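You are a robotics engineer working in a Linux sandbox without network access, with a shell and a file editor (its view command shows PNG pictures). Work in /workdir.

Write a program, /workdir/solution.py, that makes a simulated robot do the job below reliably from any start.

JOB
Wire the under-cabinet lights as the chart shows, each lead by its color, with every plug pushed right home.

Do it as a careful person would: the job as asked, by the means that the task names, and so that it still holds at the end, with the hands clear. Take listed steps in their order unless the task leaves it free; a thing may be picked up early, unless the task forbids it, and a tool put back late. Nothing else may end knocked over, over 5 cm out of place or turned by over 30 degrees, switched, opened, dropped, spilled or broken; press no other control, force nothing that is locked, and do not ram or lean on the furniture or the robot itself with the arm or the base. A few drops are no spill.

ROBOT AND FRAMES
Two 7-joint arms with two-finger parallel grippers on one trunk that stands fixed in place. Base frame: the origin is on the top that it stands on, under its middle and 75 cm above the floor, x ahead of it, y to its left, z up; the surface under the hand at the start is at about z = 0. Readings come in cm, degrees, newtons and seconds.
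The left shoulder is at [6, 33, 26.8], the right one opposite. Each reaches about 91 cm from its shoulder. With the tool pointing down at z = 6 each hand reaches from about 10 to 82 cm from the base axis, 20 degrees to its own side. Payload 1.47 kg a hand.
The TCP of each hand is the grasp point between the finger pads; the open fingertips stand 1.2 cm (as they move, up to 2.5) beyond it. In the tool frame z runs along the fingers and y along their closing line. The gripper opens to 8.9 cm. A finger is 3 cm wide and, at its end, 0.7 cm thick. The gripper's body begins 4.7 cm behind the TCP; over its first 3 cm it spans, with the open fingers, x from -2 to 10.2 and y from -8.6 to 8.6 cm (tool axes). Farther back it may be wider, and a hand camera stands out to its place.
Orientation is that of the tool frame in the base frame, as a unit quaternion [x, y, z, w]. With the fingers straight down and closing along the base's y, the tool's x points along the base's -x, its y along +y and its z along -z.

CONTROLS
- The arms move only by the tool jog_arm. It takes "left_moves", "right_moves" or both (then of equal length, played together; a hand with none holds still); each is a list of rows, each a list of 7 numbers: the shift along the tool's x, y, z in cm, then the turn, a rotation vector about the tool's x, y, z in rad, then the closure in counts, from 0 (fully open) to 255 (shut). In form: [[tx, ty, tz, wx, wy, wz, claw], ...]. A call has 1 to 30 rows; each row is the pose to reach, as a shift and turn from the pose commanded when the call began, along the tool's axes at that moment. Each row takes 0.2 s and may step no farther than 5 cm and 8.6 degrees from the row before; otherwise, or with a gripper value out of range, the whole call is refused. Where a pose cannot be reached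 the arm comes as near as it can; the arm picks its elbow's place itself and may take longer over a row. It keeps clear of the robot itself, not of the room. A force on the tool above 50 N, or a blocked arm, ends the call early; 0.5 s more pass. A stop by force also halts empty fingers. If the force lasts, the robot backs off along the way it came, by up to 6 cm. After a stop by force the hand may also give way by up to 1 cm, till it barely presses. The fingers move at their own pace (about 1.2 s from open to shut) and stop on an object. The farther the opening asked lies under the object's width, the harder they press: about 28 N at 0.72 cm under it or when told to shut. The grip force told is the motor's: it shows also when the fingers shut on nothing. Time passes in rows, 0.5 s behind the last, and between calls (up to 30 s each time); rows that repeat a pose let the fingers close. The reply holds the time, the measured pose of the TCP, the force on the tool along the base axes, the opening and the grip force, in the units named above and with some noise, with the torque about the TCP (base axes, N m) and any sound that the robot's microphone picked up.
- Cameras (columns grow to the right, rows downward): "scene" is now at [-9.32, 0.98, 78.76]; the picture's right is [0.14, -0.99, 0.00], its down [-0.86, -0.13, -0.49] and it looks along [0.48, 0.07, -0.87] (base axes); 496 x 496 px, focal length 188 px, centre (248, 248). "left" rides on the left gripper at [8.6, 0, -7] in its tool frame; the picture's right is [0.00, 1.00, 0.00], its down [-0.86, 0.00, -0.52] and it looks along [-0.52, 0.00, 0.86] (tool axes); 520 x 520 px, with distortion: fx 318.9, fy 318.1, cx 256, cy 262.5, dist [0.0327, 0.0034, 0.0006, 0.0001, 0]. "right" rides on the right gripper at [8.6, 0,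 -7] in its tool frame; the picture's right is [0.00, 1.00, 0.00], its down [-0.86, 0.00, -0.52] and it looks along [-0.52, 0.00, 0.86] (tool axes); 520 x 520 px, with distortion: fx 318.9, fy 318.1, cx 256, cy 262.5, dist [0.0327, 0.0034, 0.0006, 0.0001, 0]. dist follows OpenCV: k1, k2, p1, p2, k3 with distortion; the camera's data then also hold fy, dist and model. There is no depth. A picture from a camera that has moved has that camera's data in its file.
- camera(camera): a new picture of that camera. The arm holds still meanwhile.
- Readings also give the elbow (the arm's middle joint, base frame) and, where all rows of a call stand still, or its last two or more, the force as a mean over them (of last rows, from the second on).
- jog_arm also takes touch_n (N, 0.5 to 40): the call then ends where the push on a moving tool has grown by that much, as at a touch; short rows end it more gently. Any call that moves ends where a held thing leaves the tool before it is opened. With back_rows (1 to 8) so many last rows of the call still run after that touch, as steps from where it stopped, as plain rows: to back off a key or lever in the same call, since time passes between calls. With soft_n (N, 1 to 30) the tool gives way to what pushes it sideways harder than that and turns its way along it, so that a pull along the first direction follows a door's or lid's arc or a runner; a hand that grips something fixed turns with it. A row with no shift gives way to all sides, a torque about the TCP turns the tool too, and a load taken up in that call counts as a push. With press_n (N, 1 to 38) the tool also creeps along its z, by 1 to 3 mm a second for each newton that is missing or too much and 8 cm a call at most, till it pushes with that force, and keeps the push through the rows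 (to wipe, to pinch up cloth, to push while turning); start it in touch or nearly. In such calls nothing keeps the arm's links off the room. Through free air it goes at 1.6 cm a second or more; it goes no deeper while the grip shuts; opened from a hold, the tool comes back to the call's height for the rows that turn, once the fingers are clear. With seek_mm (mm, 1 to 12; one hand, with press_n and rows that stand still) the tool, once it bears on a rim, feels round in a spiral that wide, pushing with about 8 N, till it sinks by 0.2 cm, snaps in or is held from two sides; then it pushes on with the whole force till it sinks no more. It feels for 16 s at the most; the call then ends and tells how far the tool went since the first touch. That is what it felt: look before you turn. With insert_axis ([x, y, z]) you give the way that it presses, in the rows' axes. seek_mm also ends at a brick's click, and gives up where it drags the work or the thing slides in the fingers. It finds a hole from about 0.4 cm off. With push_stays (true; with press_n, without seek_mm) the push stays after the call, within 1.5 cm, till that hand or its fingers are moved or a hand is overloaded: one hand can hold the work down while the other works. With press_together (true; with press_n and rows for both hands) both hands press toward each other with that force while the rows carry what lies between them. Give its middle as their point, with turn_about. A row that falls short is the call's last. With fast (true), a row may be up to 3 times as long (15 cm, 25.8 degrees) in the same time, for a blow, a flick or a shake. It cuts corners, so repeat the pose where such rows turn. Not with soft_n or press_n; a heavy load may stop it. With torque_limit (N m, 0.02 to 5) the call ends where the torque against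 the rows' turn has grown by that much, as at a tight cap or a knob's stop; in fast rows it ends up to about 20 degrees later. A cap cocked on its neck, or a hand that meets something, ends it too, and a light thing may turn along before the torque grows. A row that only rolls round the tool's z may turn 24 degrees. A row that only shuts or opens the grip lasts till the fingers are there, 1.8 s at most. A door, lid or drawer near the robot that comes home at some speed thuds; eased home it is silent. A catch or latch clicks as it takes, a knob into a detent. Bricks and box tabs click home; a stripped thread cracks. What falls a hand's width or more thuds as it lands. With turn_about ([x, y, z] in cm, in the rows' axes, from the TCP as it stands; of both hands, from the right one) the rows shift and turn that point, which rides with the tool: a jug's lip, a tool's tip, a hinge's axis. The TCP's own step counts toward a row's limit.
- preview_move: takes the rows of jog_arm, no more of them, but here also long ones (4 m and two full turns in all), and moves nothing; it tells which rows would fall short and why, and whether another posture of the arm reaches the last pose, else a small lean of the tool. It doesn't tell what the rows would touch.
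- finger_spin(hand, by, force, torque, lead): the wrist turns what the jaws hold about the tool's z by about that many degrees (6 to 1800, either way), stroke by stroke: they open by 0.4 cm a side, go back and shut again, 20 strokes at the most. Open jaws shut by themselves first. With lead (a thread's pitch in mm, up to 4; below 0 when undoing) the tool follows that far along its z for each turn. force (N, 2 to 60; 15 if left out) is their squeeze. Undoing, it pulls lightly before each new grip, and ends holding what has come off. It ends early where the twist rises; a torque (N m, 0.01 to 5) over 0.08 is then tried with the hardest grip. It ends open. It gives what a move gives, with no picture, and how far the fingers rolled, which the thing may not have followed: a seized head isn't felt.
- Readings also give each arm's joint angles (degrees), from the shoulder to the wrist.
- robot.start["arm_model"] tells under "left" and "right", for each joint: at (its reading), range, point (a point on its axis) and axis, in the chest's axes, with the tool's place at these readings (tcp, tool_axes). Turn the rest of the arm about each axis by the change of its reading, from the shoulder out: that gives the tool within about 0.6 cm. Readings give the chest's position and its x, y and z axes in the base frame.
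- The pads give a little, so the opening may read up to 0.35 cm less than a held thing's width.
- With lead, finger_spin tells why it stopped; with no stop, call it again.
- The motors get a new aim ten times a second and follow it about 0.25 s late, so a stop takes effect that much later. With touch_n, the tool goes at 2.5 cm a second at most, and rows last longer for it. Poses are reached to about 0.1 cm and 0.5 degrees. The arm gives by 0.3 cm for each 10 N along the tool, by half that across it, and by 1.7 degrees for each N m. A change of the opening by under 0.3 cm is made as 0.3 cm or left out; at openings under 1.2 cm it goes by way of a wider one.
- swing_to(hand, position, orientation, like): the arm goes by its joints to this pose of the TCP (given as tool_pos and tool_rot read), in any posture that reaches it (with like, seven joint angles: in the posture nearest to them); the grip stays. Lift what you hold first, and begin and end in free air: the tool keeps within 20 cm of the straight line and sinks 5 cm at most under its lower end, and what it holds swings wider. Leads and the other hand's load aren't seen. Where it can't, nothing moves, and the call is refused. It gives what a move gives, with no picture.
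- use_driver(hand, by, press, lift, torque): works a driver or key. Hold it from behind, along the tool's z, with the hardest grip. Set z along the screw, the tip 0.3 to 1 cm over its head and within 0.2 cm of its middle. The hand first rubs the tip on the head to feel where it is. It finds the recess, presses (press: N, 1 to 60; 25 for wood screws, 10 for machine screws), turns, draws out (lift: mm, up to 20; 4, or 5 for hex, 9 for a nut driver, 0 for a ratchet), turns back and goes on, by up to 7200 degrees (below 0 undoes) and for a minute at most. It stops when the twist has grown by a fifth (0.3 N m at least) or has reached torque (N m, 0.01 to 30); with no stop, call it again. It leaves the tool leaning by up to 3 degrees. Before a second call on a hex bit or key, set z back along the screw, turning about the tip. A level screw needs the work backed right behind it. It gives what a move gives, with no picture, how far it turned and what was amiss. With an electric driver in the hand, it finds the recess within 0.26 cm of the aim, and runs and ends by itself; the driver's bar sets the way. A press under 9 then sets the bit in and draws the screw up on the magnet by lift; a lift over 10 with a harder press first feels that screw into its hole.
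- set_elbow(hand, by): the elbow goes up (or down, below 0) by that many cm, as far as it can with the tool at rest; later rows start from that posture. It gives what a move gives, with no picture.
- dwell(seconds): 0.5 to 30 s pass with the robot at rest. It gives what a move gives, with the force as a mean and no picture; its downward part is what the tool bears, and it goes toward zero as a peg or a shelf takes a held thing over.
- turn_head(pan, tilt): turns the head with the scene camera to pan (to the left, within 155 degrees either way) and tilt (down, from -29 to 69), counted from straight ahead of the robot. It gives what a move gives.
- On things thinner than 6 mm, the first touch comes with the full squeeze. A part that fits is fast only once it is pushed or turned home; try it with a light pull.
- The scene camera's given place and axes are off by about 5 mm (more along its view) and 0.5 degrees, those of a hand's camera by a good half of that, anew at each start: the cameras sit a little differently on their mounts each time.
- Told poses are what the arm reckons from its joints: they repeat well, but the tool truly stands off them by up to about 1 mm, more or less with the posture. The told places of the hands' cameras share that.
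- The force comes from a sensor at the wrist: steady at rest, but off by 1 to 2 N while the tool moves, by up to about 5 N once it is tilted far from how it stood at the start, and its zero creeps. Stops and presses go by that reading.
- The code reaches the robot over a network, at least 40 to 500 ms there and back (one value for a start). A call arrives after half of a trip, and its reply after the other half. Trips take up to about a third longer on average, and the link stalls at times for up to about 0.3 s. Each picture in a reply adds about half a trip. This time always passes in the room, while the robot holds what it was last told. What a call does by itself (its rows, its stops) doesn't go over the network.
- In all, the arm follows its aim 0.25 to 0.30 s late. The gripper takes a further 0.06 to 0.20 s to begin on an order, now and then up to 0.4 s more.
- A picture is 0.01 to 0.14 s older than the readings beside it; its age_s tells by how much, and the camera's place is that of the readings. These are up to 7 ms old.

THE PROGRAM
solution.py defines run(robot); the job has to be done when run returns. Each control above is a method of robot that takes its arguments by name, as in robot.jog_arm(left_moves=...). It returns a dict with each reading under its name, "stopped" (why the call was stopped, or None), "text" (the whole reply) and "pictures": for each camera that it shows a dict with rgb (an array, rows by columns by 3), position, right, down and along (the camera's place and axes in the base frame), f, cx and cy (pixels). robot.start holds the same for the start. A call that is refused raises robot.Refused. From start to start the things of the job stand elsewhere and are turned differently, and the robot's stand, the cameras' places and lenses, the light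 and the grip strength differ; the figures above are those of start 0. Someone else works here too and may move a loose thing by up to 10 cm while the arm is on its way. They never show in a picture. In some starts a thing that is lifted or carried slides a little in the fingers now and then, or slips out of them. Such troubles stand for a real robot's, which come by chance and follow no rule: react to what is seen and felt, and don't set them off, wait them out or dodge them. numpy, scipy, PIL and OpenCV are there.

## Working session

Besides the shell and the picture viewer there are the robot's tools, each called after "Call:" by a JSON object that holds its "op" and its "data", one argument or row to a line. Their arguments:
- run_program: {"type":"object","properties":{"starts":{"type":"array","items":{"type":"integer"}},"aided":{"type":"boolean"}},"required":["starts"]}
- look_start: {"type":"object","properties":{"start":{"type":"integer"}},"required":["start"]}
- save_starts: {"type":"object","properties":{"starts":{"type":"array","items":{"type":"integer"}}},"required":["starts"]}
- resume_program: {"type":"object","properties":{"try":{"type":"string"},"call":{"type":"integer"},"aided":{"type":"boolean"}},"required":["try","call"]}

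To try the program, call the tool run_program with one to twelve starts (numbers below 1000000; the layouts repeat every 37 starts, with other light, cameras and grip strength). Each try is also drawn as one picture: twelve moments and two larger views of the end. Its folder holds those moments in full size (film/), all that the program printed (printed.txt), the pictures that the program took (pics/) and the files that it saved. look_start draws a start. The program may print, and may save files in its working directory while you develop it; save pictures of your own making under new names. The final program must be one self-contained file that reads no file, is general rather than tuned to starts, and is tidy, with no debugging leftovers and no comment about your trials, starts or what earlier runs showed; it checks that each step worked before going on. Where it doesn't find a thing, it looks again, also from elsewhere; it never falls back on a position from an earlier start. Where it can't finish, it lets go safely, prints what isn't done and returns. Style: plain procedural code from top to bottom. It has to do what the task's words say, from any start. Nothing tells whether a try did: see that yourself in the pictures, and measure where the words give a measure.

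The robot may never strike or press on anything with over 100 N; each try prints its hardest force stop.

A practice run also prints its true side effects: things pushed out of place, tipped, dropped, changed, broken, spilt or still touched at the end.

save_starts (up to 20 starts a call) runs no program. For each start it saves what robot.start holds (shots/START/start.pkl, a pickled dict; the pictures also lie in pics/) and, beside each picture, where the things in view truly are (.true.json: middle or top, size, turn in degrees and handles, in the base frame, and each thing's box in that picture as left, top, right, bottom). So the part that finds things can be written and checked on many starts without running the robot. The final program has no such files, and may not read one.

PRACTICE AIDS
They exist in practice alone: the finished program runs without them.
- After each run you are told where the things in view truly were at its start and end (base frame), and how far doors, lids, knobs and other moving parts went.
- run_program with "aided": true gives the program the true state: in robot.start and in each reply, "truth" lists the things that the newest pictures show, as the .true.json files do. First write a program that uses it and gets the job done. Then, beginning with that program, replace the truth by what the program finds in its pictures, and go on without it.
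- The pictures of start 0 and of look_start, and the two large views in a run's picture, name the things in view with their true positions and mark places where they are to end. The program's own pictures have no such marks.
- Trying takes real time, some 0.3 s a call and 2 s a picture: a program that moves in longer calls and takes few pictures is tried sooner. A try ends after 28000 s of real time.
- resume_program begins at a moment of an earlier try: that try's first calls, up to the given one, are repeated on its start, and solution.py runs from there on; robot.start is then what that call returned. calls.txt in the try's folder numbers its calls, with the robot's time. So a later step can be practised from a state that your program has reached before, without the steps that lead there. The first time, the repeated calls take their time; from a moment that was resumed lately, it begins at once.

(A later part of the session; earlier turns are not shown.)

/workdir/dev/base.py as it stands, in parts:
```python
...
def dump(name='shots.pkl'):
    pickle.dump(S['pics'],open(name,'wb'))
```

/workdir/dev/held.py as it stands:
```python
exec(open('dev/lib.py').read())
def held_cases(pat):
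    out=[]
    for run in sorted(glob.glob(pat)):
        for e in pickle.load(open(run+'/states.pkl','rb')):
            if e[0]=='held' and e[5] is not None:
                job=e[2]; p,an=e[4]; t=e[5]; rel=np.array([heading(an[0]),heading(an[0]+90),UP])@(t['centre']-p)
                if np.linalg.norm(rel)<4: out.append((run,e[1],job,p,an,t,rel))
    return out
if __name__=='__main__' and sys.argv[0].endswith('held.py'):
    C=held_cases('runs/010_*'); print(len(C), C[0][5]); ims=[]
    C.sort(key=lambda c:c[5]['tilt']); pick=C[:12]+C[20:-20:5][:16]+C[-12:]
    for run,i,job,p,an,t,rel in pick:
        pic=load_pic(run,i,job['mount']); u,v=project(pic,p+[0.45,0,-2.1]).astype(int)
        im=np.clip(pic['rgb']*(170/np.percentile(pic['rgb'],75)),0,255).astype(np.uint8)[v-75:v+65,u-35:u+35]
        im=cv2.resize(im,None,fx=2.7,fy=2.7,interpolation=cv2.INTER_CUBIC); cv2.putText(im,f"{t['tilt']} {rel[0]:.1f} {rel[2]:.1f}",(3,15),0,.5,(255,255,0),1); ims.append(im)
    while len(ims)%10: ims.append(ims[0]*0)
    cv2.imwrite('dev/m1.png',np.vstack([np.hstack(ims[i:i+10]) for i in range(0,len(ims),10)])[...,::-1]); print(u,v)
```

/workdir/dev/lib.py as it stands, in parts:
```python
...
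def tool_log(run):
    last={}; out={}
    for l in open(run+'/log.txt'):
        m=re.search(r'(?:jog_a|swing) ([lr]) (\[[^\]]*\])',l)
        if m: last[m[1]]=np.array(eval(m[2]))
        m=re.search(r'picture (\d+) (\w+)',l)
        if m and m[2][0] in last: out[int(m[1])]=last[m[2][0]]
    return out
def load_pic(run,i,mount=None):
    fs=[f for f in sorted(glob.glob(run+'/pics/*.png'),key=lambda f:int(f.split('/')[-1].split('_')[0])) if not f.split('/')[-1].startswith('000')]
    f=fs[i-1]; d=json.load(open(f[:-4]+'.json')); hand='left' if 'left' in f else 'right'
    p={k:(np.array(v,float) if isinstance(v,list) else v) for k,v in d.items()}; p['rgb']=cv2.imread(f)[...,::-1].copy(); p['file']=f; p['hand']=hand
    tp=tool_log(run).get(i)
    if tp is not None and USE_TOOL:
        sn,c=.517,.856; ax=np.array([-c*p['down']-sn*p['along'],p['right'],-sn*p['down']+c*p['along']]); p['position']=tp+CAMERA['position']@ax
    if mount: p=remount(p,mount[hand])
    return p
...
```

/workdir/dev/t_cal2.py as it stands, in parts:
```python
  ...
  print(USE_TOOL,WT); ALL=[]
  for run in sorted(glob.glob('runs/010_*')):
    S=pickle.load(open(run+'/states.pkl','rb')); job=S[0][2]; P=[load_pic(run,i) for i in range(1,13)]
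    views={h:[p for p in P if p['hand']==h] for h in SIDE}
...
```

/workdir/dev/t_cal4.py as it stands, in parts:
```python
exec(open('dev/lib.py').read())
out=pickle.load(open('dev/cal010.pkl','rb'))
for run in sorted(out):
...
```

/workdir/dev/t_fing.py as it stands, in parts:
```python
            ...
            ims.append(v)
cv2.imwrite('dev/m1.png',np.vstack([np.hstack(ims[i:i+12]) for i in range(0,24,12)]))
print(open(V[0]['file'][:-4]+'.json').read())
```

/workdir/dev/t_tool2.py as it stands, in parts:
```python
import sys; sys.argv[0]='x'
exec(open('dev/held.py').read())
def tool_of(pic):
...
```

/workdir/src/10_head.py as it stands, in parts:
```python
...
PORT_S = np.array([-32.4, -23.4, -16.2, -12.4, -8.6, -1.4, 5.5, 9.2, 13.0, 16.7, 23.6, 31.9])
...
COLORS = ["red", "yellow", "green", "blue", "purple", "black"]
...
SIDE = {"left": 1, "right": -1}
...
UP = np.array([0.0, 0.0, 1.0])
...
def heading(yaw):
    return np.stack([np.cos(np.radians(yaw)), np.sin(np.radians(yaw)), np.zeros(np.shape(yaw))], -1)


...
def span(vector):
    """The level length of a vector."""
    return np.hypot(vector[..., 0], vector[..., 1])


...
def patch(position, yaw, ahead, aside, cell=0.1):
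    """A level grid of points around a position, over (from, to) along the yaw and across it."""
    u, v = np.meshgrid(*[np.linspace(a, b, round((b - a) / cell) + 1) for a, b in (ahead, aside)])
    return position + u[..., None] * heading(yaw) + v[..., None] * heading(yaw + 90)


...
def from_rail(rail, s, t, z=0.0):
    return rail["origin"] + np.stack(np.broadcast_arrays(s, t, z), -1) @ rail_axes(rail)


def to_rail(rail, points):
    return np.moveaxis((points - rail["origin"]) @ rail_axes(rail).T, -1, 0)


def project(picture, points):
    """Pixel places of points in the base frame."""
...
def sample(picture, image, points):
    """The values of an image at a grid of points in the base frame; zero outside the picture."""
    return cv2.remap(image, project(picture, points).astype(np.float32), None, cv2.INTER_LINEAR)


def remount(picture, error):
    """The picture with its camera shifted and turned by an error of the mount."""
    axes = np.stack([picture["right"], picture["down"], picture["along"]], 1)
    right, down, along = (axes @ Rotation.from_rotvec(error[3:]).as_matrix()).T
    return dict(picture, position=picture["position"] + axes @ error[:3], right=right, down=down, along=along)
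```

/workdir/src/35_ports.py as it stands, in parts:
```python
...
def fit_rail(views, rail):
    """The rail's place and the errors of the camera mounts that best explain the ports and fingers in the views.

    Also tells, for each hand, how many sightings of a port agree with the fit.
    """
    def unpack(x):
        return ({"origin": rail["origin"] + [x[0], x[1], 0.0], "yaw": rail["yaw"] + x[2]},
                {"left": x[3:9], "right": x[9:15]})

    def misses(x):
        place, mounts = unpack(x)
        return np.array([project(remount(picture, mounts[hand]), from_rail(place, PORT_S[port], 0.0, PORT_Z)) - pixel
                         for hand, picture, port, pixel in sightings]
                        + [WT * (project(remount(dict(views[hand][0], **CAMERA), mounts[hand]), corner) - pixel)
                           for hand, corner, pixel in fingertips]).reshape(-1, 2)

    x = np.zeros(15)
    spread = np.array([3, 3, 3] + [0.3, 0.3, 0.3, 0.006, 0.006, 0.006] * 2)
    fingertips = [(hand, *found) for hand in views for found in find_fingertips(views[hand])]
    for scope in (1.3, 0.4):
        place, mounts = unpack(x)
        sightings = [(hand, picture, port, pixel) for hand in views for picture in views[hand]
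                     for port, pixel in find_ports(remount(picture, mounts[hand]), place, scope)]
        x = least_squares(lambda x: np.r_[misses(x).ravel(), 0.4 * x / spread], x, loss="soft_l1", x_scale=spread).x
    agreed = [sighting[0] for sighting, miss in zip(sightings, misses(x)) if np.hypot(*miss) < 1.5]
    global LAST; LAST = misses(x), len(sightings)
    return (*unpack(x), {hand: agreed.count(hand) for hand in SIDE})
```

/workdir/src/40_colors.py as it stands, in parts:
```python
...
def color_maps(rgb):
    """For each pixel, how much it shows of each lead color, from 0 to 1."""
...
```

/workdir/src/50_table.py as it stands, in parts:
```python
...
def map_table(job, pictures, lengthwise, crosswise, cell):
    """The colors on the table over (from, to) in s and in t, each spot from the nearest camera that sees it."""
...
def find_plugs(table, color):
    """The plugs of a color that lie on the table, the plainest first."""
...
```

```bash
cd /workdir && sed -i 's/0.4 \* x \/ spread/PRI * x \/ spread/; s/^WT = 2/WT, PRI = 2, 0.4/' src/35_ports.py && cat > dev/t_cal5.py <<'E'
exec(open('dev/lib.py').read())
RUNS=sorted(glob.glob('runs/010_*'))
def closer_err(run,rail,mount):
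    E=[]
    for e in pickle.load(open(run+'/states.pkl','rb')):
        if e[0]!='closer' or e[4] is None or e[3]['kind']!='side': continue
        job=dict(e[2],rail=rail); plug=e[4]['plug']; T=[t for t in e[5] if t['name']==COLORS[plug['color']]+' plug' and np.linalg.norm(t['centre']-plug['position'])<1.2 and t['tilt']==90 and t['centre'][2]<.65]
        if not T: continue
        key=(run,e[1])
        if key not in PX:
            p=load_pic(run,e[1],e[2]['mount']); s,t,_=to_rail(rail,plug['position']); tb=map_table(job,[dict(p,fingers=.09)],(s-4,s+4),(t-4,t+4),.05)
            f=[q for q in find_plugs(tb,plug['color']) if span(q['position']-plug['position'])<1]
            PX[key]=(load_pic(run,e[1]),project(p,f[0]['position']),f[0]['yaw']) if f else None
        if PX[key] is None: continue
        raw,px,yaw=PX[key]; p=remount(raw,mount[raw['hand']]); xy=least_squares(lambda x:project(p,np.r_[x,.6])-px,plug['position'][:2]).x
        E.append(np.array([heading(yaw),heading(yaw+90)])@(np.r_[xy,.6]-T[0]['centre']))
    return np.array(E)
PX={}; out={}
for WT,PRI in ((0,.4),(2,.4),(6,.4),(6,1.5),(15,1.5),(15,4)):
  ALL=[];RL=[]
  for run in RUNS:
    S=pickle.load(open(run+'/states.pkl','rb')); job=S[0][2]; P=[load_pic(run,i) for i in range(1,13)]
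    views={h:[p for p in P if p['hand']==h] for h in SIDE}
    rail,mount,ag=fit_rail(views,dict(origin=job['rail']['origin']+[.3,.3,0],yaw=job['rail']['yaw'])); E=closer_err(run,rail,mount); ALL.append(E)
    y=rail['origin'][1]; RL.append([rail['origin'][0]-42.5,(y-1.1+2.5)%5-2.5,rail['yaw']]); 
    if (WT,PRI)==(6,1.5): out[run]=(rail,mount)
  A=np.vstack(ALL); print(WT,PRI,'mean',A.mean(0),'std',A.std(0),'max lat',np.array([np.abs(E[:,1]).max() for E in ALL]).round(2),'rail',np.sqrt(np.square(RL).mean(0)),np.abs(RL).max(0))
pickle.dump(out,open('dev/cal010.pkl','wb'))
E
python dev/t_cal5.py
```

```text
0 0.4 mean [-0.004 -0.017] std [0.095 0.114] max lat [0.07 0.08 0.19 0.26 0.09 0.44 0.08 0.21] rail [0.035 0.045 0.144] [0.063 0.085 0.387]
2 0.4 mean [-0.009 -0.015] std [0.092 0.101] max lat [0.05 0.09 0.17 0.26 0.11 0.38 0.07 0.16] rail [0.037 0.032 0.136] [0.068 0.076 0.375]
6 0.4 mean [-0.006 -0.012] std [0.094 0.09 ] max lat [0.05 0.1  0.17 0.26 0.11 0.33 0.08 0.16] rail [0.039 0.033 0.144] [0.073 0.08  0.381]
6 1.5 mean [-0.006 -0.01 ] std [0.092 0.089] max lat [0.06 0.1  0.17 0.26 0.11 0.32 0.07 0.16] rail [0.04  0.031 0.133] [0.076 0.074 0.348]
15 1.5 mean [-0.007 -0.01 ] std [0.092 0.087] max lat [0.06 0.1  0.17 0.26 0.12 0.31 0.07 0.16] rail [0.041 0.032 0.138] [0.077 0.074 0.354]
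15 4 mean [-0.009 -0.008] std [0.089 0.085] max lat [0.06 0.09 0.15 0.26 0.12 0.3  0.07 0.15] rail [0.043 0.028 0.125] [0.081 0.063 0.296]
```

```bash
cd /workdir && python - <<'E'
s=open('src/35_ports.py').read()
s=s.replace('WT, PRI = 2, 0.4\n','').replace('WT * (','10 * (').replace('PRI * x','3 * x').replace('    global LAST; LAST = misses(x), len(sightings)\n','')
open('src/35_ports.py','w').write(s)
E
cat > dev/t_held.py <<'E'
import sys; sys.argv[0]='x'
exec(open('dev/held.py').read())
CAL=pickle.load(open('dev/cal010.pkl','rb'))
def held_pose(picture, position, yaw, expected, prm):
    UF,UB,UT,wt,sa,sh,d=prm
    image = np.log(cv2.GaussianBlur(picture["rgb"].min(2).astype(np.float32), (0, 0), 0.8) + 40)
    arcs = [(UF, -0.6, np.linspace(33, 62, 5), d), (UB, 0.6, np.linspace(38, 55, 5), -d), (UT, -0.17, np.linspace(5, 60, wt), d)]
    u, v, w, out = np.array([(u, abs(r) * np.sin(a) * side, r * np.cos(a), out) for u, r, angles, out in arcs for a in np.radians(angles) for side in (1, -1)]).T
    axes=np.array([heading(yaw),heading(yaw+90),UP])
    def score(x):
        ahead, up, pitch = x[:, :, None]
        c, s = np.cos(np.radians(pitch)), np.sin(np.radians(pitch))
        vals=[sample(picture,image,position+np.stack([ahead+uu*c-w*s,v+0*c,up+uu*s+w*c],-1)@axes) for uu in (u+out,u-out)]
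        contrast=np.sqrt(np.clip(vals[0]-vals[1],0,None)).mean(1)
        rest=expected[1]+1.3*np.abs(s[:,0])
        return contrast-0.02*(((ahead[:,0]-expected[0])/sa)**2+((up[:,0]-rest)/sh)**2)**.5
    g=np.stack(np.meshgrid(np.arange(-.4,2.2,.04),expected[1]+np.arange(-.4,.9,.1),np.arange(-25,30,1.5))).reshape(3,-1)
    sc=np.concatenate([score(p) for p in np.array_split(g,4,axis=1)]); return g[:,sc.argmax()],sc.max()
C=held_cases('runs/010_*'); import re
D=[]
for run,i,job,p,an,t,rel in C:
    txt=open(run+'/log.txt').read(); k=txt.index('picture %d '%i); h=float(re.findall(r'take: True ([\d.]+)',txt[:k])[-1])
    D.append((load_pic(run,i,CAL[run][1]),p,an[0],(rel[0]+np.random.RandomState(i).randn()*.1 if rel[0]<1.1 else .45,0.6-h-.03),t,rel,run[9:],i))
def ev(prm,show=False):
    E=[]
    for pic,p,yaw,ex,t,rel,run,i in D:
        b,sc=held_pose(pic,p,yaw,ex,prm); tp=t['tilt']-90
        tipe=b[1]+2.3*np.sin(np.radians(b[2]))-rel[2]-2.3*np.sin(np.radians(tp)); E.append([b[0]-rel[0],b[1]-rel[2],b[2]-tp,tipe])
        if show and (abs(tp)>2 or abs(E[-1][2])>3.5 or abs(tipe)>.3): print(run,i,t['name'],tp,rel.round(2),np.round(E[-1],2),round(sc,2))
    E=np.array(E); print(prm,'med',np.median(E,0),'std',E.std(0),'max',np.abs(E).max(0))
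t0=time.time(); ev((1.33,-1.23,2.3,2,.2,.15,.07),True); print((time.time()-t0)/len(D))
E
python dev/t_held.py
```

```text
start0 39 purple plug 5 [ 0.42  0.04 -2.27] [-0.18 -0.12  1.5  -0.06] 0.58
start0 49 black plug 0 [ 0.36 -0.01 -1.92] [  0.24   0.04 -13.    -0.48] 0.45
start0 57 red plug 0 [ 0.48  0.03 -1.88] [-0.04  0.03  8.    0.35] 0.56
start0 61 yellow plug -1 [ 0.47  0.03 -2.33] [-0.03  0.02  7.5   0.32] 0.59
start0 69 blue plug 17 [ 0.38  0.01 -1.83] [-0.06 -0.12  1.5  -0.06] 0.5
start0 80 blue plug 1 [ 0.6   0.05 -2.44] [-0.28 -0.32 -0.5  -0.34] 0.6
start13 33 blue plug 14 [ 1.85 -0.07 -1.4 ] [-0.73 -1.06 -9.   -1.42] 0.44
start13 37 blue plug 18 [ 0.   -0.01 -1.91] [0.04 0.01 2.   0.09] 0.57
start13 49 blue plug 16 [ 0.98 -0.04 -2.  ] [-0.14 -0.21  1.   -0.17] 0.65
start13 53 blue plug 17 [ 0.77 -0.01 -1.64] [-0.17 -0.21  0.   -0.21] 0.66
start13 57 blue plug 17 [ 0.65  0.03 -1.64] [-0.17 -0.13  0.   -0.13] 0.71
start13 61 blue plug 16 [ 0.71 -0.01 -1.67] [-0.03 -0.02  1.    0.02] 0.72
start13 68 blue plug 24 [ 0.46  0.02 -2.04] [-0.1  -0.13  0.5  -0.11] 0.54
start13 75 blue plug 16 [ 0.82  0.02 -1.68] [-0.1  -0.15  1.   -0.11] 0.66
start16 40 purple plug 14 [ 0.38 -0.07 -1.87] [0.02 0.   1.5  0.06] 0.52
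start25 26 purple plug 0 [ 0.41 -0.02 -2.34] [  0.23   0.11 -10.    -0.29] 0.6
start25 82 blue plug 0 [ 0.54 -0.05 -2.31] [  0.22   0.06 -16.    -0.57] 0.61
start31 34 green plug -8 [ 0.55 -0.05 -1.89] [-0.15 -0.06  2.5   0.04] 0.78
start31 59 green plug -10 [ 0.58 -0.08 -2.02] [-0.18 -0.21  0.   -0.21] 0.79
start31 63 green plug -8 [ 0.71  0.13 -2.29] [-0.27 -0.07  1.   -0.03] 0.88
start31 78 blue plug -3 [ 0.6   0.19 -2.43] [-0.32 -0.14  0.5  -0.12] 0.86
start31 88 black plug -17 [ 0.58  0.15 -2.16] [-0.1  -0.09  1.   -0.05] 0.86
start31 114 blue plug 3 [ 0.77 -0.06 -2.28] [-0.05  0.02  3.5   0.16] 0.6
start8 33 red plug 0 [ 0.43 -0.01 -2.17] [-0.19 -0.31 -1.   -0.35] 0.81
start8 41 blue plug -5 [ 1.26  0.03 -2.16] [ -0.3   -0.46 -14.    -1.01] 0.7
start9 122 black plug -10 [ 0.72 -0.03 -2.09] [-0.24 -0.18  0.   -0.18] 0.81
(1.33, -1.23, 2.3, 2, 0.2, 0.15, 0.07) med [-0.15 -0.13  1.   -0.09] std [0.122 0.139 3.392 0.222] max [ 0.73   1.06  16.     1.416]
0.10905794464811987
```

```bash
cd /workdir && cat > dev/t_held3.py <<'E'
src=open('dev/t_held.py').read(); exec(src[:src.index('t0=time')])
ims=[]
for pic,p,yaw,ex,t,rel,run,i in D:
    if (run,i) not in [('start0',49),('start0',57),('start0',61),('start25',26),('start25',82),('start13',33),('start8',41),('start31',114)]: continue
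    b,sc=held_pose(pic,p,yaw,ex,(1.33,-1.23,2.3,2,.2,.15,.07)); axes=np.array([heading(yaw),heading(yaw+90),UP]); th=np.radians(b[2]); c,s=np.cos(th),np.sin(th)
    u,v=project(pic,p+[0.45,0,-2.1]).astype(int)
    im=np.clip(pic['rgb']*(170/np.percentile(pic['rgb'],75)),0,255).astype(np.uint8)[v-90:v+75,u-30:u+30]; K=4
    im=cv2.resize(im,None,fx=K,fy=K,interpolation=cv2.INTER_CUBIC)
    for uu,r in ((1.35,.6),(-1.25,.6),(2.3,.2)):
        for a in np.radians(np.arange(0,360,15)):
            w=r*np.cos(a); q=p+np.array([b[0]+uu*c-w*s,r*np.sin(a),b[1]+uu*s+w*c])@axes
            x,y=(project(pic,q)-[u-30,v-90]+.5)*K; cv2.circle(im,(int(x),int(y)),1,(255,0,255),-1)
    cv2.putText(im,f"{run}:{i} {t['tilt']}",(3,15),0,.5,(255,255,0),1); ims.append(im)
cv2.imwrite('dev/m1.png',np.hstack(ims)[...,::-1])
E
python dev/t_held3.py
```

```text
(no output)
```

View /workdir/dev/m1.png

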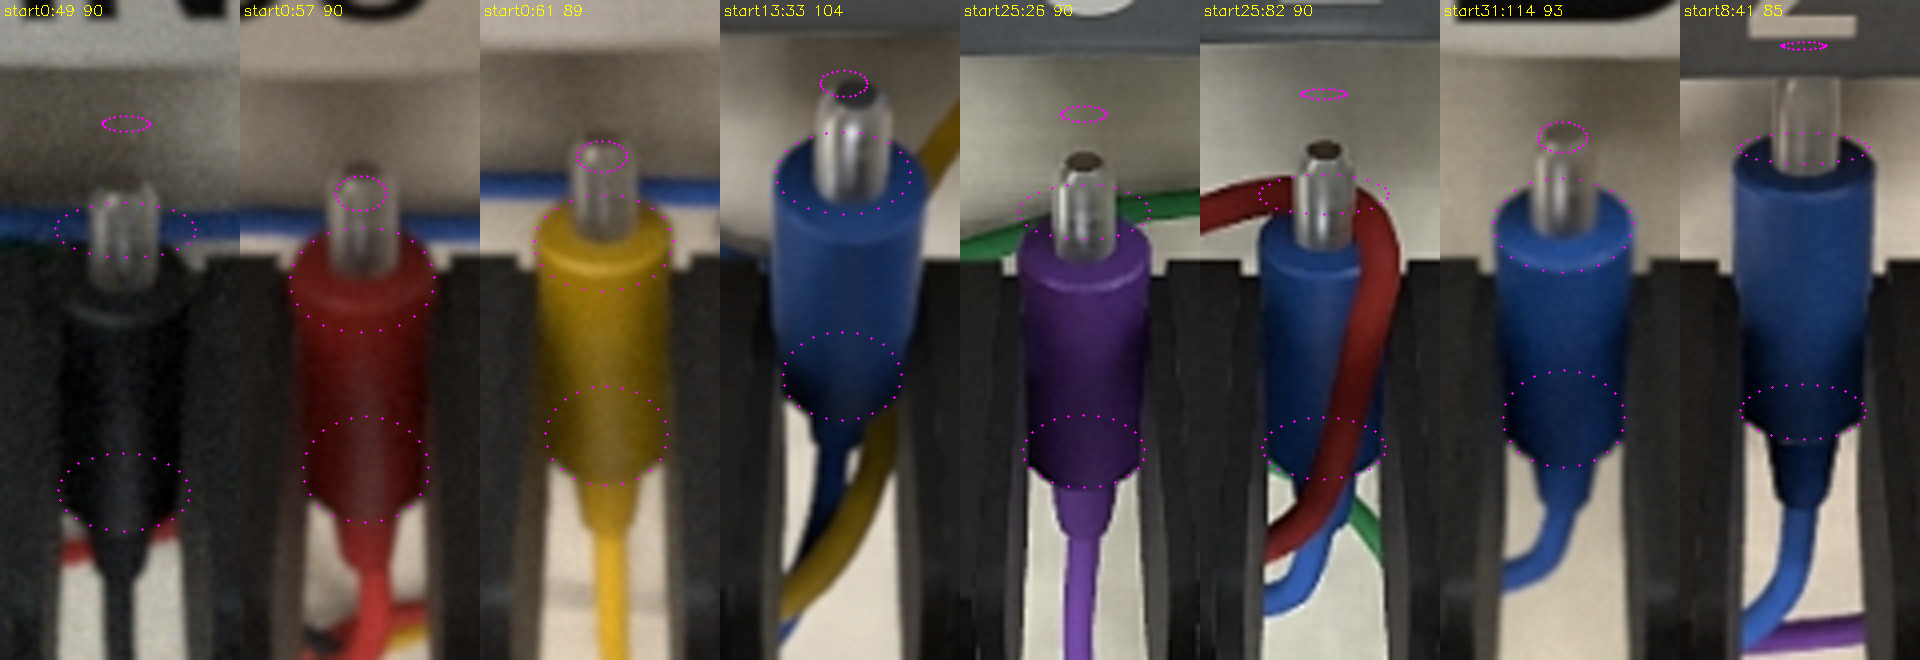

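```bash
cd /workdir && cat > dev/t_held4.py <<'E'
src=open('dev/t_held.py').read(); exec(src[:src.index('t0=time')])
def held_pose(picture, position, yaw, expected, prm):
    UF,UB,RF,RB,top,wp,d,off,pw=prm
    image = np.log(cv2.GaussianBlur(picture["rgb"].min(2).astype(np.float32), (0, 0), 0.7) + off)
    af=np.radians(np.linspace(35,top,7)); ab=np.radians(np.linspace(125,142,5))
    a=np.r_[af,-af,ab,-ab]; u=np.r_[[UF]*14,[UB]*10]; r=np.r_[[RF]*14,[RB]*10]
    axes=np.array([heading(yaw),heading(yaw+90),UP])
    def score(x):
        ahead, up, pitch = x[:, :, None]
        c, s = np.cos(np.radians(pitch)), np.sin(np.radians(pitch))
        vals=[]
        for k in (d,-d):
            uu=u+np.sign(u)*k*.6; v=(r+k)*np.sin(a); w=-(r+k)*np.cos(a)
            vals.append(sample(picture,image,position+np.stack([ahead+uu*c-w*s,v+0*c,up+uu*s+w*c],-1)@axes))
        contrast=(np.clip(vals[0]-vals[1],0,None)**pw).mean(1)
        rest=expected[1]+1.3*np.abs(s[:,0])
        return contrast/max(contrast.max(),1e-6)-wp*np.hypot(ahead[:,0]-expected[0],up[:,0]-rest)-.001*np.abs(pitch[:,0])
    g=np.stack(np.meshgrid(np.arange(-.4,2.2,.06),expected[1]+np.arange(-.4,1.1,.075),np.arange(-24,30,1.5))).reshape(3,-1)
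    sc=score(g); return g[:,sc.argmax()],sc.max()
BAD=[('start0',49),('start0',57),('start0',61),('start25',26),('start25',82)]
D=[d for d in D if (d[6],d[7]) not in BAD]
for prm in [(1.33,-1.23,.6,.6,90,.1,.04,40,.5),(1.33,-1.23,.58,.58,90,.1,.04,40,.5),(1.33,-1.23,.58,.58,90,.25,.04,40,.5),(1.33,-1.23,.58,.58,90,.25,.04,200,.7),(1.33,-1.23,.58,.58,70,.25,.04,200,.7)]: ev(prm,prm[5]==.25 and prm[7]==200 and prm[4]==90)
E
python dev/t_held4.py
```

```text
(1.33, -1.23, 0.6, 0.6, 90, 0.1, 0.04, 40, 0.5) med [-0.07  -0.045  3.5    0.085] std [0.155 0.189 3.088 0.305] max [0.69  1.01  8.    1.326]
(1.33, -1.23, 0.58, 0.58, 90, 0.1, 0.04, 40, 0.5) med [-0.05 -0.02  2.    0.05] std [0.139 0.168 2.896 0.275] max [0.69  0.86  8.5   1.176]
(1.33, -1.23, 0.58, 0.58, 90, 0.25, 0.04, 40, 0.5) med [-0.04 -0.01  2.    0.07] std [0.105 0.137 2.297 0.217] max [ 0.75   1.085 11.     1.521]
start0 25 black plug 0 [ 0.55  0.04 -1.96] [0.01 0.03 4.5  0.21] 0.99
start0 39 purple plug 5 [ 0.42  0.04 -2.27] [0.02 0.16 4.   0.31] 0.96
start0 69 blue plug 17 [ 0.38  0.01 -1.83] [-0.06 -0.09  1.   -0.06] 0.92
start0 76 green plug 0 [ 0.44  0.04 -2.  ] [0.06 0.06 4.5  0.24] 0.99
start0 80 blue plug 1 [ 0.6   0.05 -2.44] [0.14 0.18 6.5  0.44] 0.97
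start13 33 blue plug 14 [ 1.85 -0.07 -1.4 ] [ -0.75  -1.09 -12.5   -1.58] 0.76
start13 37 blue plug 18 [ 0.   -0.01 -1.91] [-0.1  -0.12 -1.5  -0.17] 0.94
start13 45 yellow plug 0 [ 0.72  0.   -1.9 ] [0.02 0.09 4.5  0.27] 0.99
start13 49 blue plug 16 [ 0.98 -0.04 -2.  ] [-0.   -0.06  2.    0.02] 0.95
start13 53 blue plug 17 [ 0.77 -0.01 -1.64] [-0.03 -0.04 -0.5  -0.05] 0.89
start13 57 blue plug 17 [ 0.65  0.03 -1.64] [-0.03  0.02 -0.5   0.  ] 0.88
start13 61 blue plug 16 [ 0.71 -0.01 -1.67] [-0.03 -0.04 -1.   -0.08] 0.89
start13 68 blue plug 24 [ 0.46  0.02 -2.04] [0.22 0.25 1.5  0.3 ] 0.85
start13 75 blue plug 16 [ 0.82  0.02 -1.68] [-0.02 -0.07  0.5  -0.06] 0.95
start13 102 black plug 0 [ 0.45  0.   -1.99] [0.11 0.17 4.5  0.35] 0.97
start16 40 purple plug 14 [ 0.38 -0.07 -1.87] [-0.06 -0.12 -2.   -0.2 ] 0.9
start3 34 blue plug 0 [ 0.63 -0.04 -1.96] [0.05 0.01 4.5  0.19] 0.97
start3 52 green plug 0 [ 0.67 -0.   -2.08] [0.07 0.18 4.5  0.36] 0.97
start31 34 green plug -8 [ 0.55 -0.05 -1.89] [-0.05  0.04  3.5   0.18] 0.96
start31 59 green plug -10 [ 0.58 -0.08 -2.02] [-0.08 -0.11  1.   -0.07] 0.96
start31 63 green plug -8 [ 0.71  0.13 -2.29] [-0.21 -0.04 -1.   -0.08] 0.96
start31 67 green plug 0 [ 0.5  -0.07 -2.5 ] [0.12 0.16 4.5  0.34] 0.98
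start31 78 blue plug -3 [ 0.6   0.19 -2.43] [-0.16  0.08  1.5   0.15] 0.94
start31 88 black plug -17 [ 0.58  0.15 -2.16] [-0.08 -0.04  2.    0.04] 0.96
start31 114 blue plug 3 [ 0.77 -0.06 -2.28] [-0.03  0.04  3.    0.17] 0.98
start8 41 blue plug -5 [ 1.26  0.03 -2.16] [-0.04 -0.04  2.    0.05] 0.78
start9 94 yellow plug -1 [ 0.49 -0.02 -2.07] [0.07 0.18 4.   0.34] 0.94
start9 122 black plug -10 [ 0.72 -0.03 -2.09] [-0.1  -0.    1.    0.03] 0.95
(1.33, -1.23, 0.58, 0.58, 90, 0.25, 0.04, 200, 0.7) med [-0.04  -0.01   1.5    0.037] std [0.109 0.138 2.27  0.22 ] max [ 0.75   1.085 12.5    1.581]
(1.33, -1.23, 0.58, 0.58, 70, 0.25, 0.04, 200, 0.7) med [-0.04  -0.005  1.5    0.07 ] std [0.107 0.139 2.186 0.219] max [ 0.75   1.085 12.5    1.581]
```

```bash
cd /workdir && cat > dev/t_held4.py <<'E'
src=open('dev/t_held.py').read(); exec(src[:src.index('t0=time')])
def held_pose(picture, position, yaw, expected, prm):
    UF,UB,R,top,wp,d,ka,nt,UT=prm
    image = np.log(cv2.GaussianBlur(picture["rgb"].min(2).astype(np.float32), (0, 0), 0.7) + 100)
    rims=[(UF,R,np.linspace(35,top,7)),(UB,R,np.linspace(125,142,5)),(UT,.17,np.linspace(10,70,nt))]
    u,r,a=np.array([(u,r,side*a) for u,r,A in rims for a in np.radians(A) for side in (1,-1)]).T
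    axes=np.array([heading(yaw),heading(yaw+90),UP])
    def score(x):
        ahead, up, pitch = x[:, :, None]
        c, s = np.cos(np.radians(pitch)), np.sin(np.radians(pitch))
        vals=[]
        for k in (d,-d):
            uu=u+np.sign(u)*k*ka; v=(r+k)*np.sin(a); w=-(r+k)*np.cos(a)
            vals.append(sample(picture,image,position+np.stack([ahead+uu*c-w*s,v+0*c,up+uu*s+w*c],-1)@axes))
        contrast=(np.clip(vals[0]-vals[1],0,None)**.6).mean(1)
        rest=expected[1]+1.3*np.abs(s[:,0])
        return contrast/max(contrast.max(),1e-6)-wp*np.hypot(ahead[:,0]-expected[0],up[:,0]-rest)-.001*np.abs(pitch[:,0])
    g=np.stack(np.meshgrid(np.arange(-.4,2.2,.06),expected[1]+np.arange(-.4,1.1,.075),np.arange(-24,30,1.5))).reshape(3,-1)
    sc=score(g); return g[:,sc.argmax()],sc.max()
BAD=[('start0',49),('start0',57),('start0',61),('start25',26),('start25',82),('start13',33)]
D=[d for d in D if (d[6],d[7]) not in BAD]
for prm in [(1.3,-1.2,.58,90,.25,.04,.6,0,2.3),(1.3,-1.2,.58,90,.25,.04,.6,3,2.27),(1.3,-1.2,.58,70,.25,.04,1.5,3,2.27),(1.3,-1.2,.58,90,.25,.04,1.5,3,2.27),(1.3,-1.2,.58,90,.15,.04,1.5,3,2.27),(1.3,-1.2,.58,90,.25,.025,2,3,2.27),(1.3,-1.2,.58,90,.25,.04,1.5,6,2.27),(1.35,-1.25,.55,90,.25,.04,1.5,3,2.3)]: ev(prm)
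E
python dev/t_held4.py
```

```text
(1.3, -1.2, 0.58, 90, 0.25, 0.04, 0.6, 0, 2.3) med [-0.03  -0.01   0.    -0.043] std [0.067 0.076 1.633 0.123] max [0.17 0.18 5.   0.38]
(1.3, -1.2, 0.58, 90, 0.25, 0.04, 0.6, 3, 2.27) med [-0.04  0.    0.5   0.01] std [0.074 0.078 1.449 0.122] max [0.22  0.245 8.5   0.521]
(1.3, -1.2, 0.58, 70, 0.25, 0.04, 1.5, 3, 2.27) med [-0.045 -0.01   0.    -0.01 ] std [0.066 0.07  1.576 0.113] max [ 0.18   0.185 11.5    0.638]
(1.3, -1.2, 0.58, 90, 0.25, 0.04, 1.5, 3, 2.27) med [-0.04  -0.01   0.    -0.025] std [0.068 0.077 1.553 0.118] max [0.22  0.245 8.5   0.446]
(1.3, -1.2, 0.58, 90, 0.15, 0.04, 1.5, 3, 2.27) med [-0.04  -0.015  0.    -0.02 ] std [0.073 0.079 1.808 0.133] max [ 0.27   0.27  12.     0.748]
(1.3, -1.2, 0.58, 90, 0.25, 0.025, 2, 3, 2.27) med [-0.05 -0.01  0.   -0.01] std [0.071 0.078 1.801 0.131] max [ 0.22   0.245 10.     0.58 ]
(1.3, -1.2, 0.58, 90, 0.25, 0.04, 1.5, 6, 2.27) med [-0.045 -0.02   0.    -0.01 ] std [0.072 0.077 1.698 0.119] max [ 0.28   0.32  10.     0.505]
(1.35, -1.25, 0.55, 90, 0.25, 0.04, 1.5, 3, 2.3) med [-0.04  -0.002  0.5    0.025] std [0.074 0.082 1.706 0.134] max [0.28  0.32  8.5   0.596]
```

```bash
cd /workdir && cat > dev/t_seat.py <<'E'
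exec(open('dev/lib.py').read())
CAL=pickle.load(open('dev/cal010.pkl','rb')); R=[]; ims=[]
for run in sorted(CAL):
    rail,mount=CAL[run]; SV=[e for e in pickle.load(open(run+'/states.pkl','rb')) if e[0]=='survey']
    for e in SV[2::2]:
        job=e[2]; P=[load_pic(run,e[1]-i,mount) for i in range(2)]; M=[color_maps(p['rgb']) for p in P]
        for port in job['filled']:
            c=[k for k in range(6) if port in job['ports'][k]][0]; home=from_rail(rail,PORT_S[port],-1.35,4.2)
            k=int(np.argmin([span(p['position']-home) for p in P])); 
            T=[t for t in e[4] if t['name']==COLORS[c]+' plug' and np.linalg.norm(t['centre']-home)<1.5]
            if k==1 and not T: continue   # truth of the right picture only
            g=patch(home,rail['yaw'],(-4,2.0),(-1.2,1.2),.05); own=sample(P[k],np.ascontiguousarray(M[k][...,c]),g); prof=own[17:32].mean(0); u=np.arange(121)*.05-4
            body=prof[(u>-1)&(u<.2)].mean(); gap=(1-np.clip(prof[(u>.2)&(u<1.36)]/max(body,.05),0,1)).sum()*.05
            tr=41.15-T[0]['centre'][0] if T else 9
            R.append((tr,gap,body,c,port))
            if (tr>.12 and tr<9 or gap>.2 and tr<9 or body<.6 and tr<9) and len(ims)<48:
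                v=sample(P[k],P[k]['rgb'],g).transpose(1,0,2)[::-1,::-1]; v=cv2.resize(np.clip(v*(170/np.percentile(P[k]['rgb'],75)),0,255).astype(np.uint8),None,fx=2.4,fy=2.4); cv2.putText(v,'%.2f %.2f'%(tr,gap),(2,270),0,.5,(0,0,0),2); cv2.putText(v,'%s:%d %.1f'%(run[14:],e[1],body),(2,286),0,.45,(0,0,0),1); ims.append(v)
R=np.array(R); H=R[R[:,0]<.12]; print(len(H),'home gap',np.percentile(H[:,1],[1,50,90,99,100]),'body',np.percentile(H[:,2],[0,1,10,50]))
for c in range(6): h=H[H[:,3]==c]; print(COLORS[c],h[:,1].mean().round(2),h[:,1].max().round(2),h[:,2].min().round(2))
print(np.unique(R[:,0].round(2),return_counts=True)); print(R[R[:,0]==9][:,1:3].T)
while len(ims)%16: ims.append(ims[0]*0)
cv2.imwrite('dev/m1.png',np.vstack([np.hstack(ims[i:i+16]) for i in range(0,len(ims),16)])[...,::-1])
E
python dev/t_seat.py
```

```text
408 home gap [0.    0.019 0.12  0.258 0.281] body [0.371 0.452 0.935 1.   ]
red 0.06 0.28 0.52
yellow 0.03 0.15 0.77
green 0.06 0.28 0.37
blue 0.03 0.25 0.99/workdir/dev/t_seat.py:19: RuntimeWarning: Mean of empty slice.
  for c in range(6): h=H[H[:,3]==c]; print(COLORS[c],h[:,1].mean().round(2),h[:,1].max().round(2),h[:,2].min().round(2))
numpy/_core/_methods.py:144: RuntimeWarning: invalid value encountered in scalar divide
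  ret = ret.dtype.type(ret / rcount)
Traceback (most recent call last):
  File "/workdir/dev/t_seat.py", line 19, in <module>
    for c in range(6): h=H[H[:,3]==c]; print(COLORS[c],h[:,1].mean().round(2),h[:,1].max().round(2),h[:,2].min().round(2))
                                                                              ~~~~~~~~~~^^
ValueError: zero-size array to reduction operation maximum which has no identity
```

View /workdir/dev/m1.png

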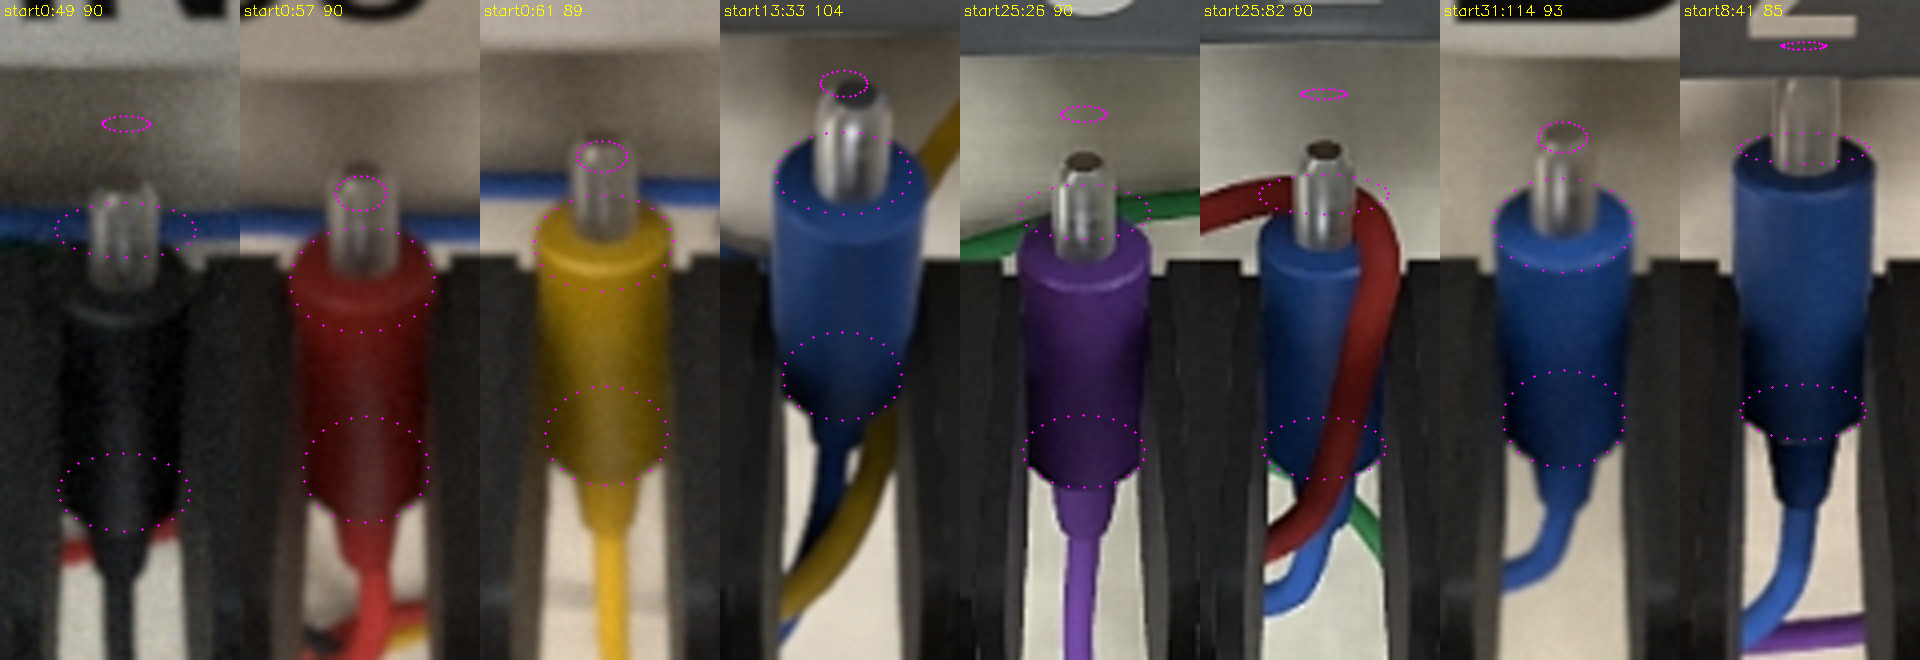

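```bash
cd /workdir && sed -i 's/^for c in range(6): h=H.*/for c in np.unique(H[:,3]): h=H[H[:,3]==c]; print(COLORS[int(c)],h[:,1].mean().round(2),h[:,1].max().round(2),h[:,2].min().round(2))/' dev/t_seat.py && rm dev/m1.png && python dev/t_seat.py
```

```text
408 home gap [0.    0.019 0.12  0.258 0.281] body [0.371 0.452 0.935 1.   ]
red 0.06 0.28 0.52
yellow 0.03 0.15 0.77
green 0.06 0.28 0.37
blue 0.03 0.25 0.99
black 0.02 0.16 0.61
(array([-0.05,  0.05,  0.25,  0.45,  0.55,  9.  ]), array([236, 172,   8,   3,   1, 133]))
[[0.04  0.014 0.064 0.022 0.013 0.036 0.044 0.085 0.013 0.059 1.2   0.013 0.048 0.007 0.009 0.011 0.009 0.017 0.001 0.009 0.007 0.007 0.013 0.    0.001 0.028 0.238
  0.278 0.241 0.23  0.216 0.235 0.    0.001 0.    0.    0.    0.    0.    0.    0.    0.    0.    0.    0.    0.    0.    0.    1.2   0.    0.001 1.2   0.    0.001
  1.2   0.006 0.    0.    0.    0.002 0.007 0.    0.01  0.002 0.022 0.    0.009 0.    0.005 0.    0.006 0.    0.011 0.057 0.065 0.18  0.107 0.177 0.066 0.161 0.073
  0.185 0.089 0.201 0.072 0.169 0.056 0.159 0.052 0.177 0.072 0.174 0.074 0.196 0.087 0.179 0.066 0.177 0.052 0.152 0.103 0.188 0.    0.002 0.    0.    0.    0.
  0.    0.    0.001 0.169 0.177 0.001 0.022 0.012 0.033 1.2   0.021 1.2   0.031 1.2   0.019 1.2   0.018 1.2   0.021 1.2   0.023 1.2   0.02  1.2   0.021]
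 [1.    1.    1.    1.    1.    1.    1.    1.    1.    1.    0.    1.    1.    1.    1.    1.    1.    1.    1.    1.    1.    1.    1.    1.    1.    1.    1.
  1.    1.    1.    1.    1.    1.    1.    1.    1.    1.    1.    1.    1.    1.    1.    1.    1.    1.    1.    1.    1.    0.    1.    1.    0.    1.    1.
  0.    1.    1.    1.    1.    1.    1.    1.    1.    1.    1.    1.    1.    1.    1.    1.    1.    1.    0.999 1.    1.    1.    1.    1.    1.    1.    1.
  1.    1.    1.    1.    1.    1.    1.    1.    1.    1.    1.    1.    1.    1.    1.    1.    1.    1.    1.    1.    1.    1.    1.    1.    1.    1.    1.
  1.    1.    1.    1.    1.    1.    1.    1.    1.    0.    1.    0.    1.    0.    1.    0.    1.    0.    1.    0.    1.    0.    1.    0.    1.   ]]
```

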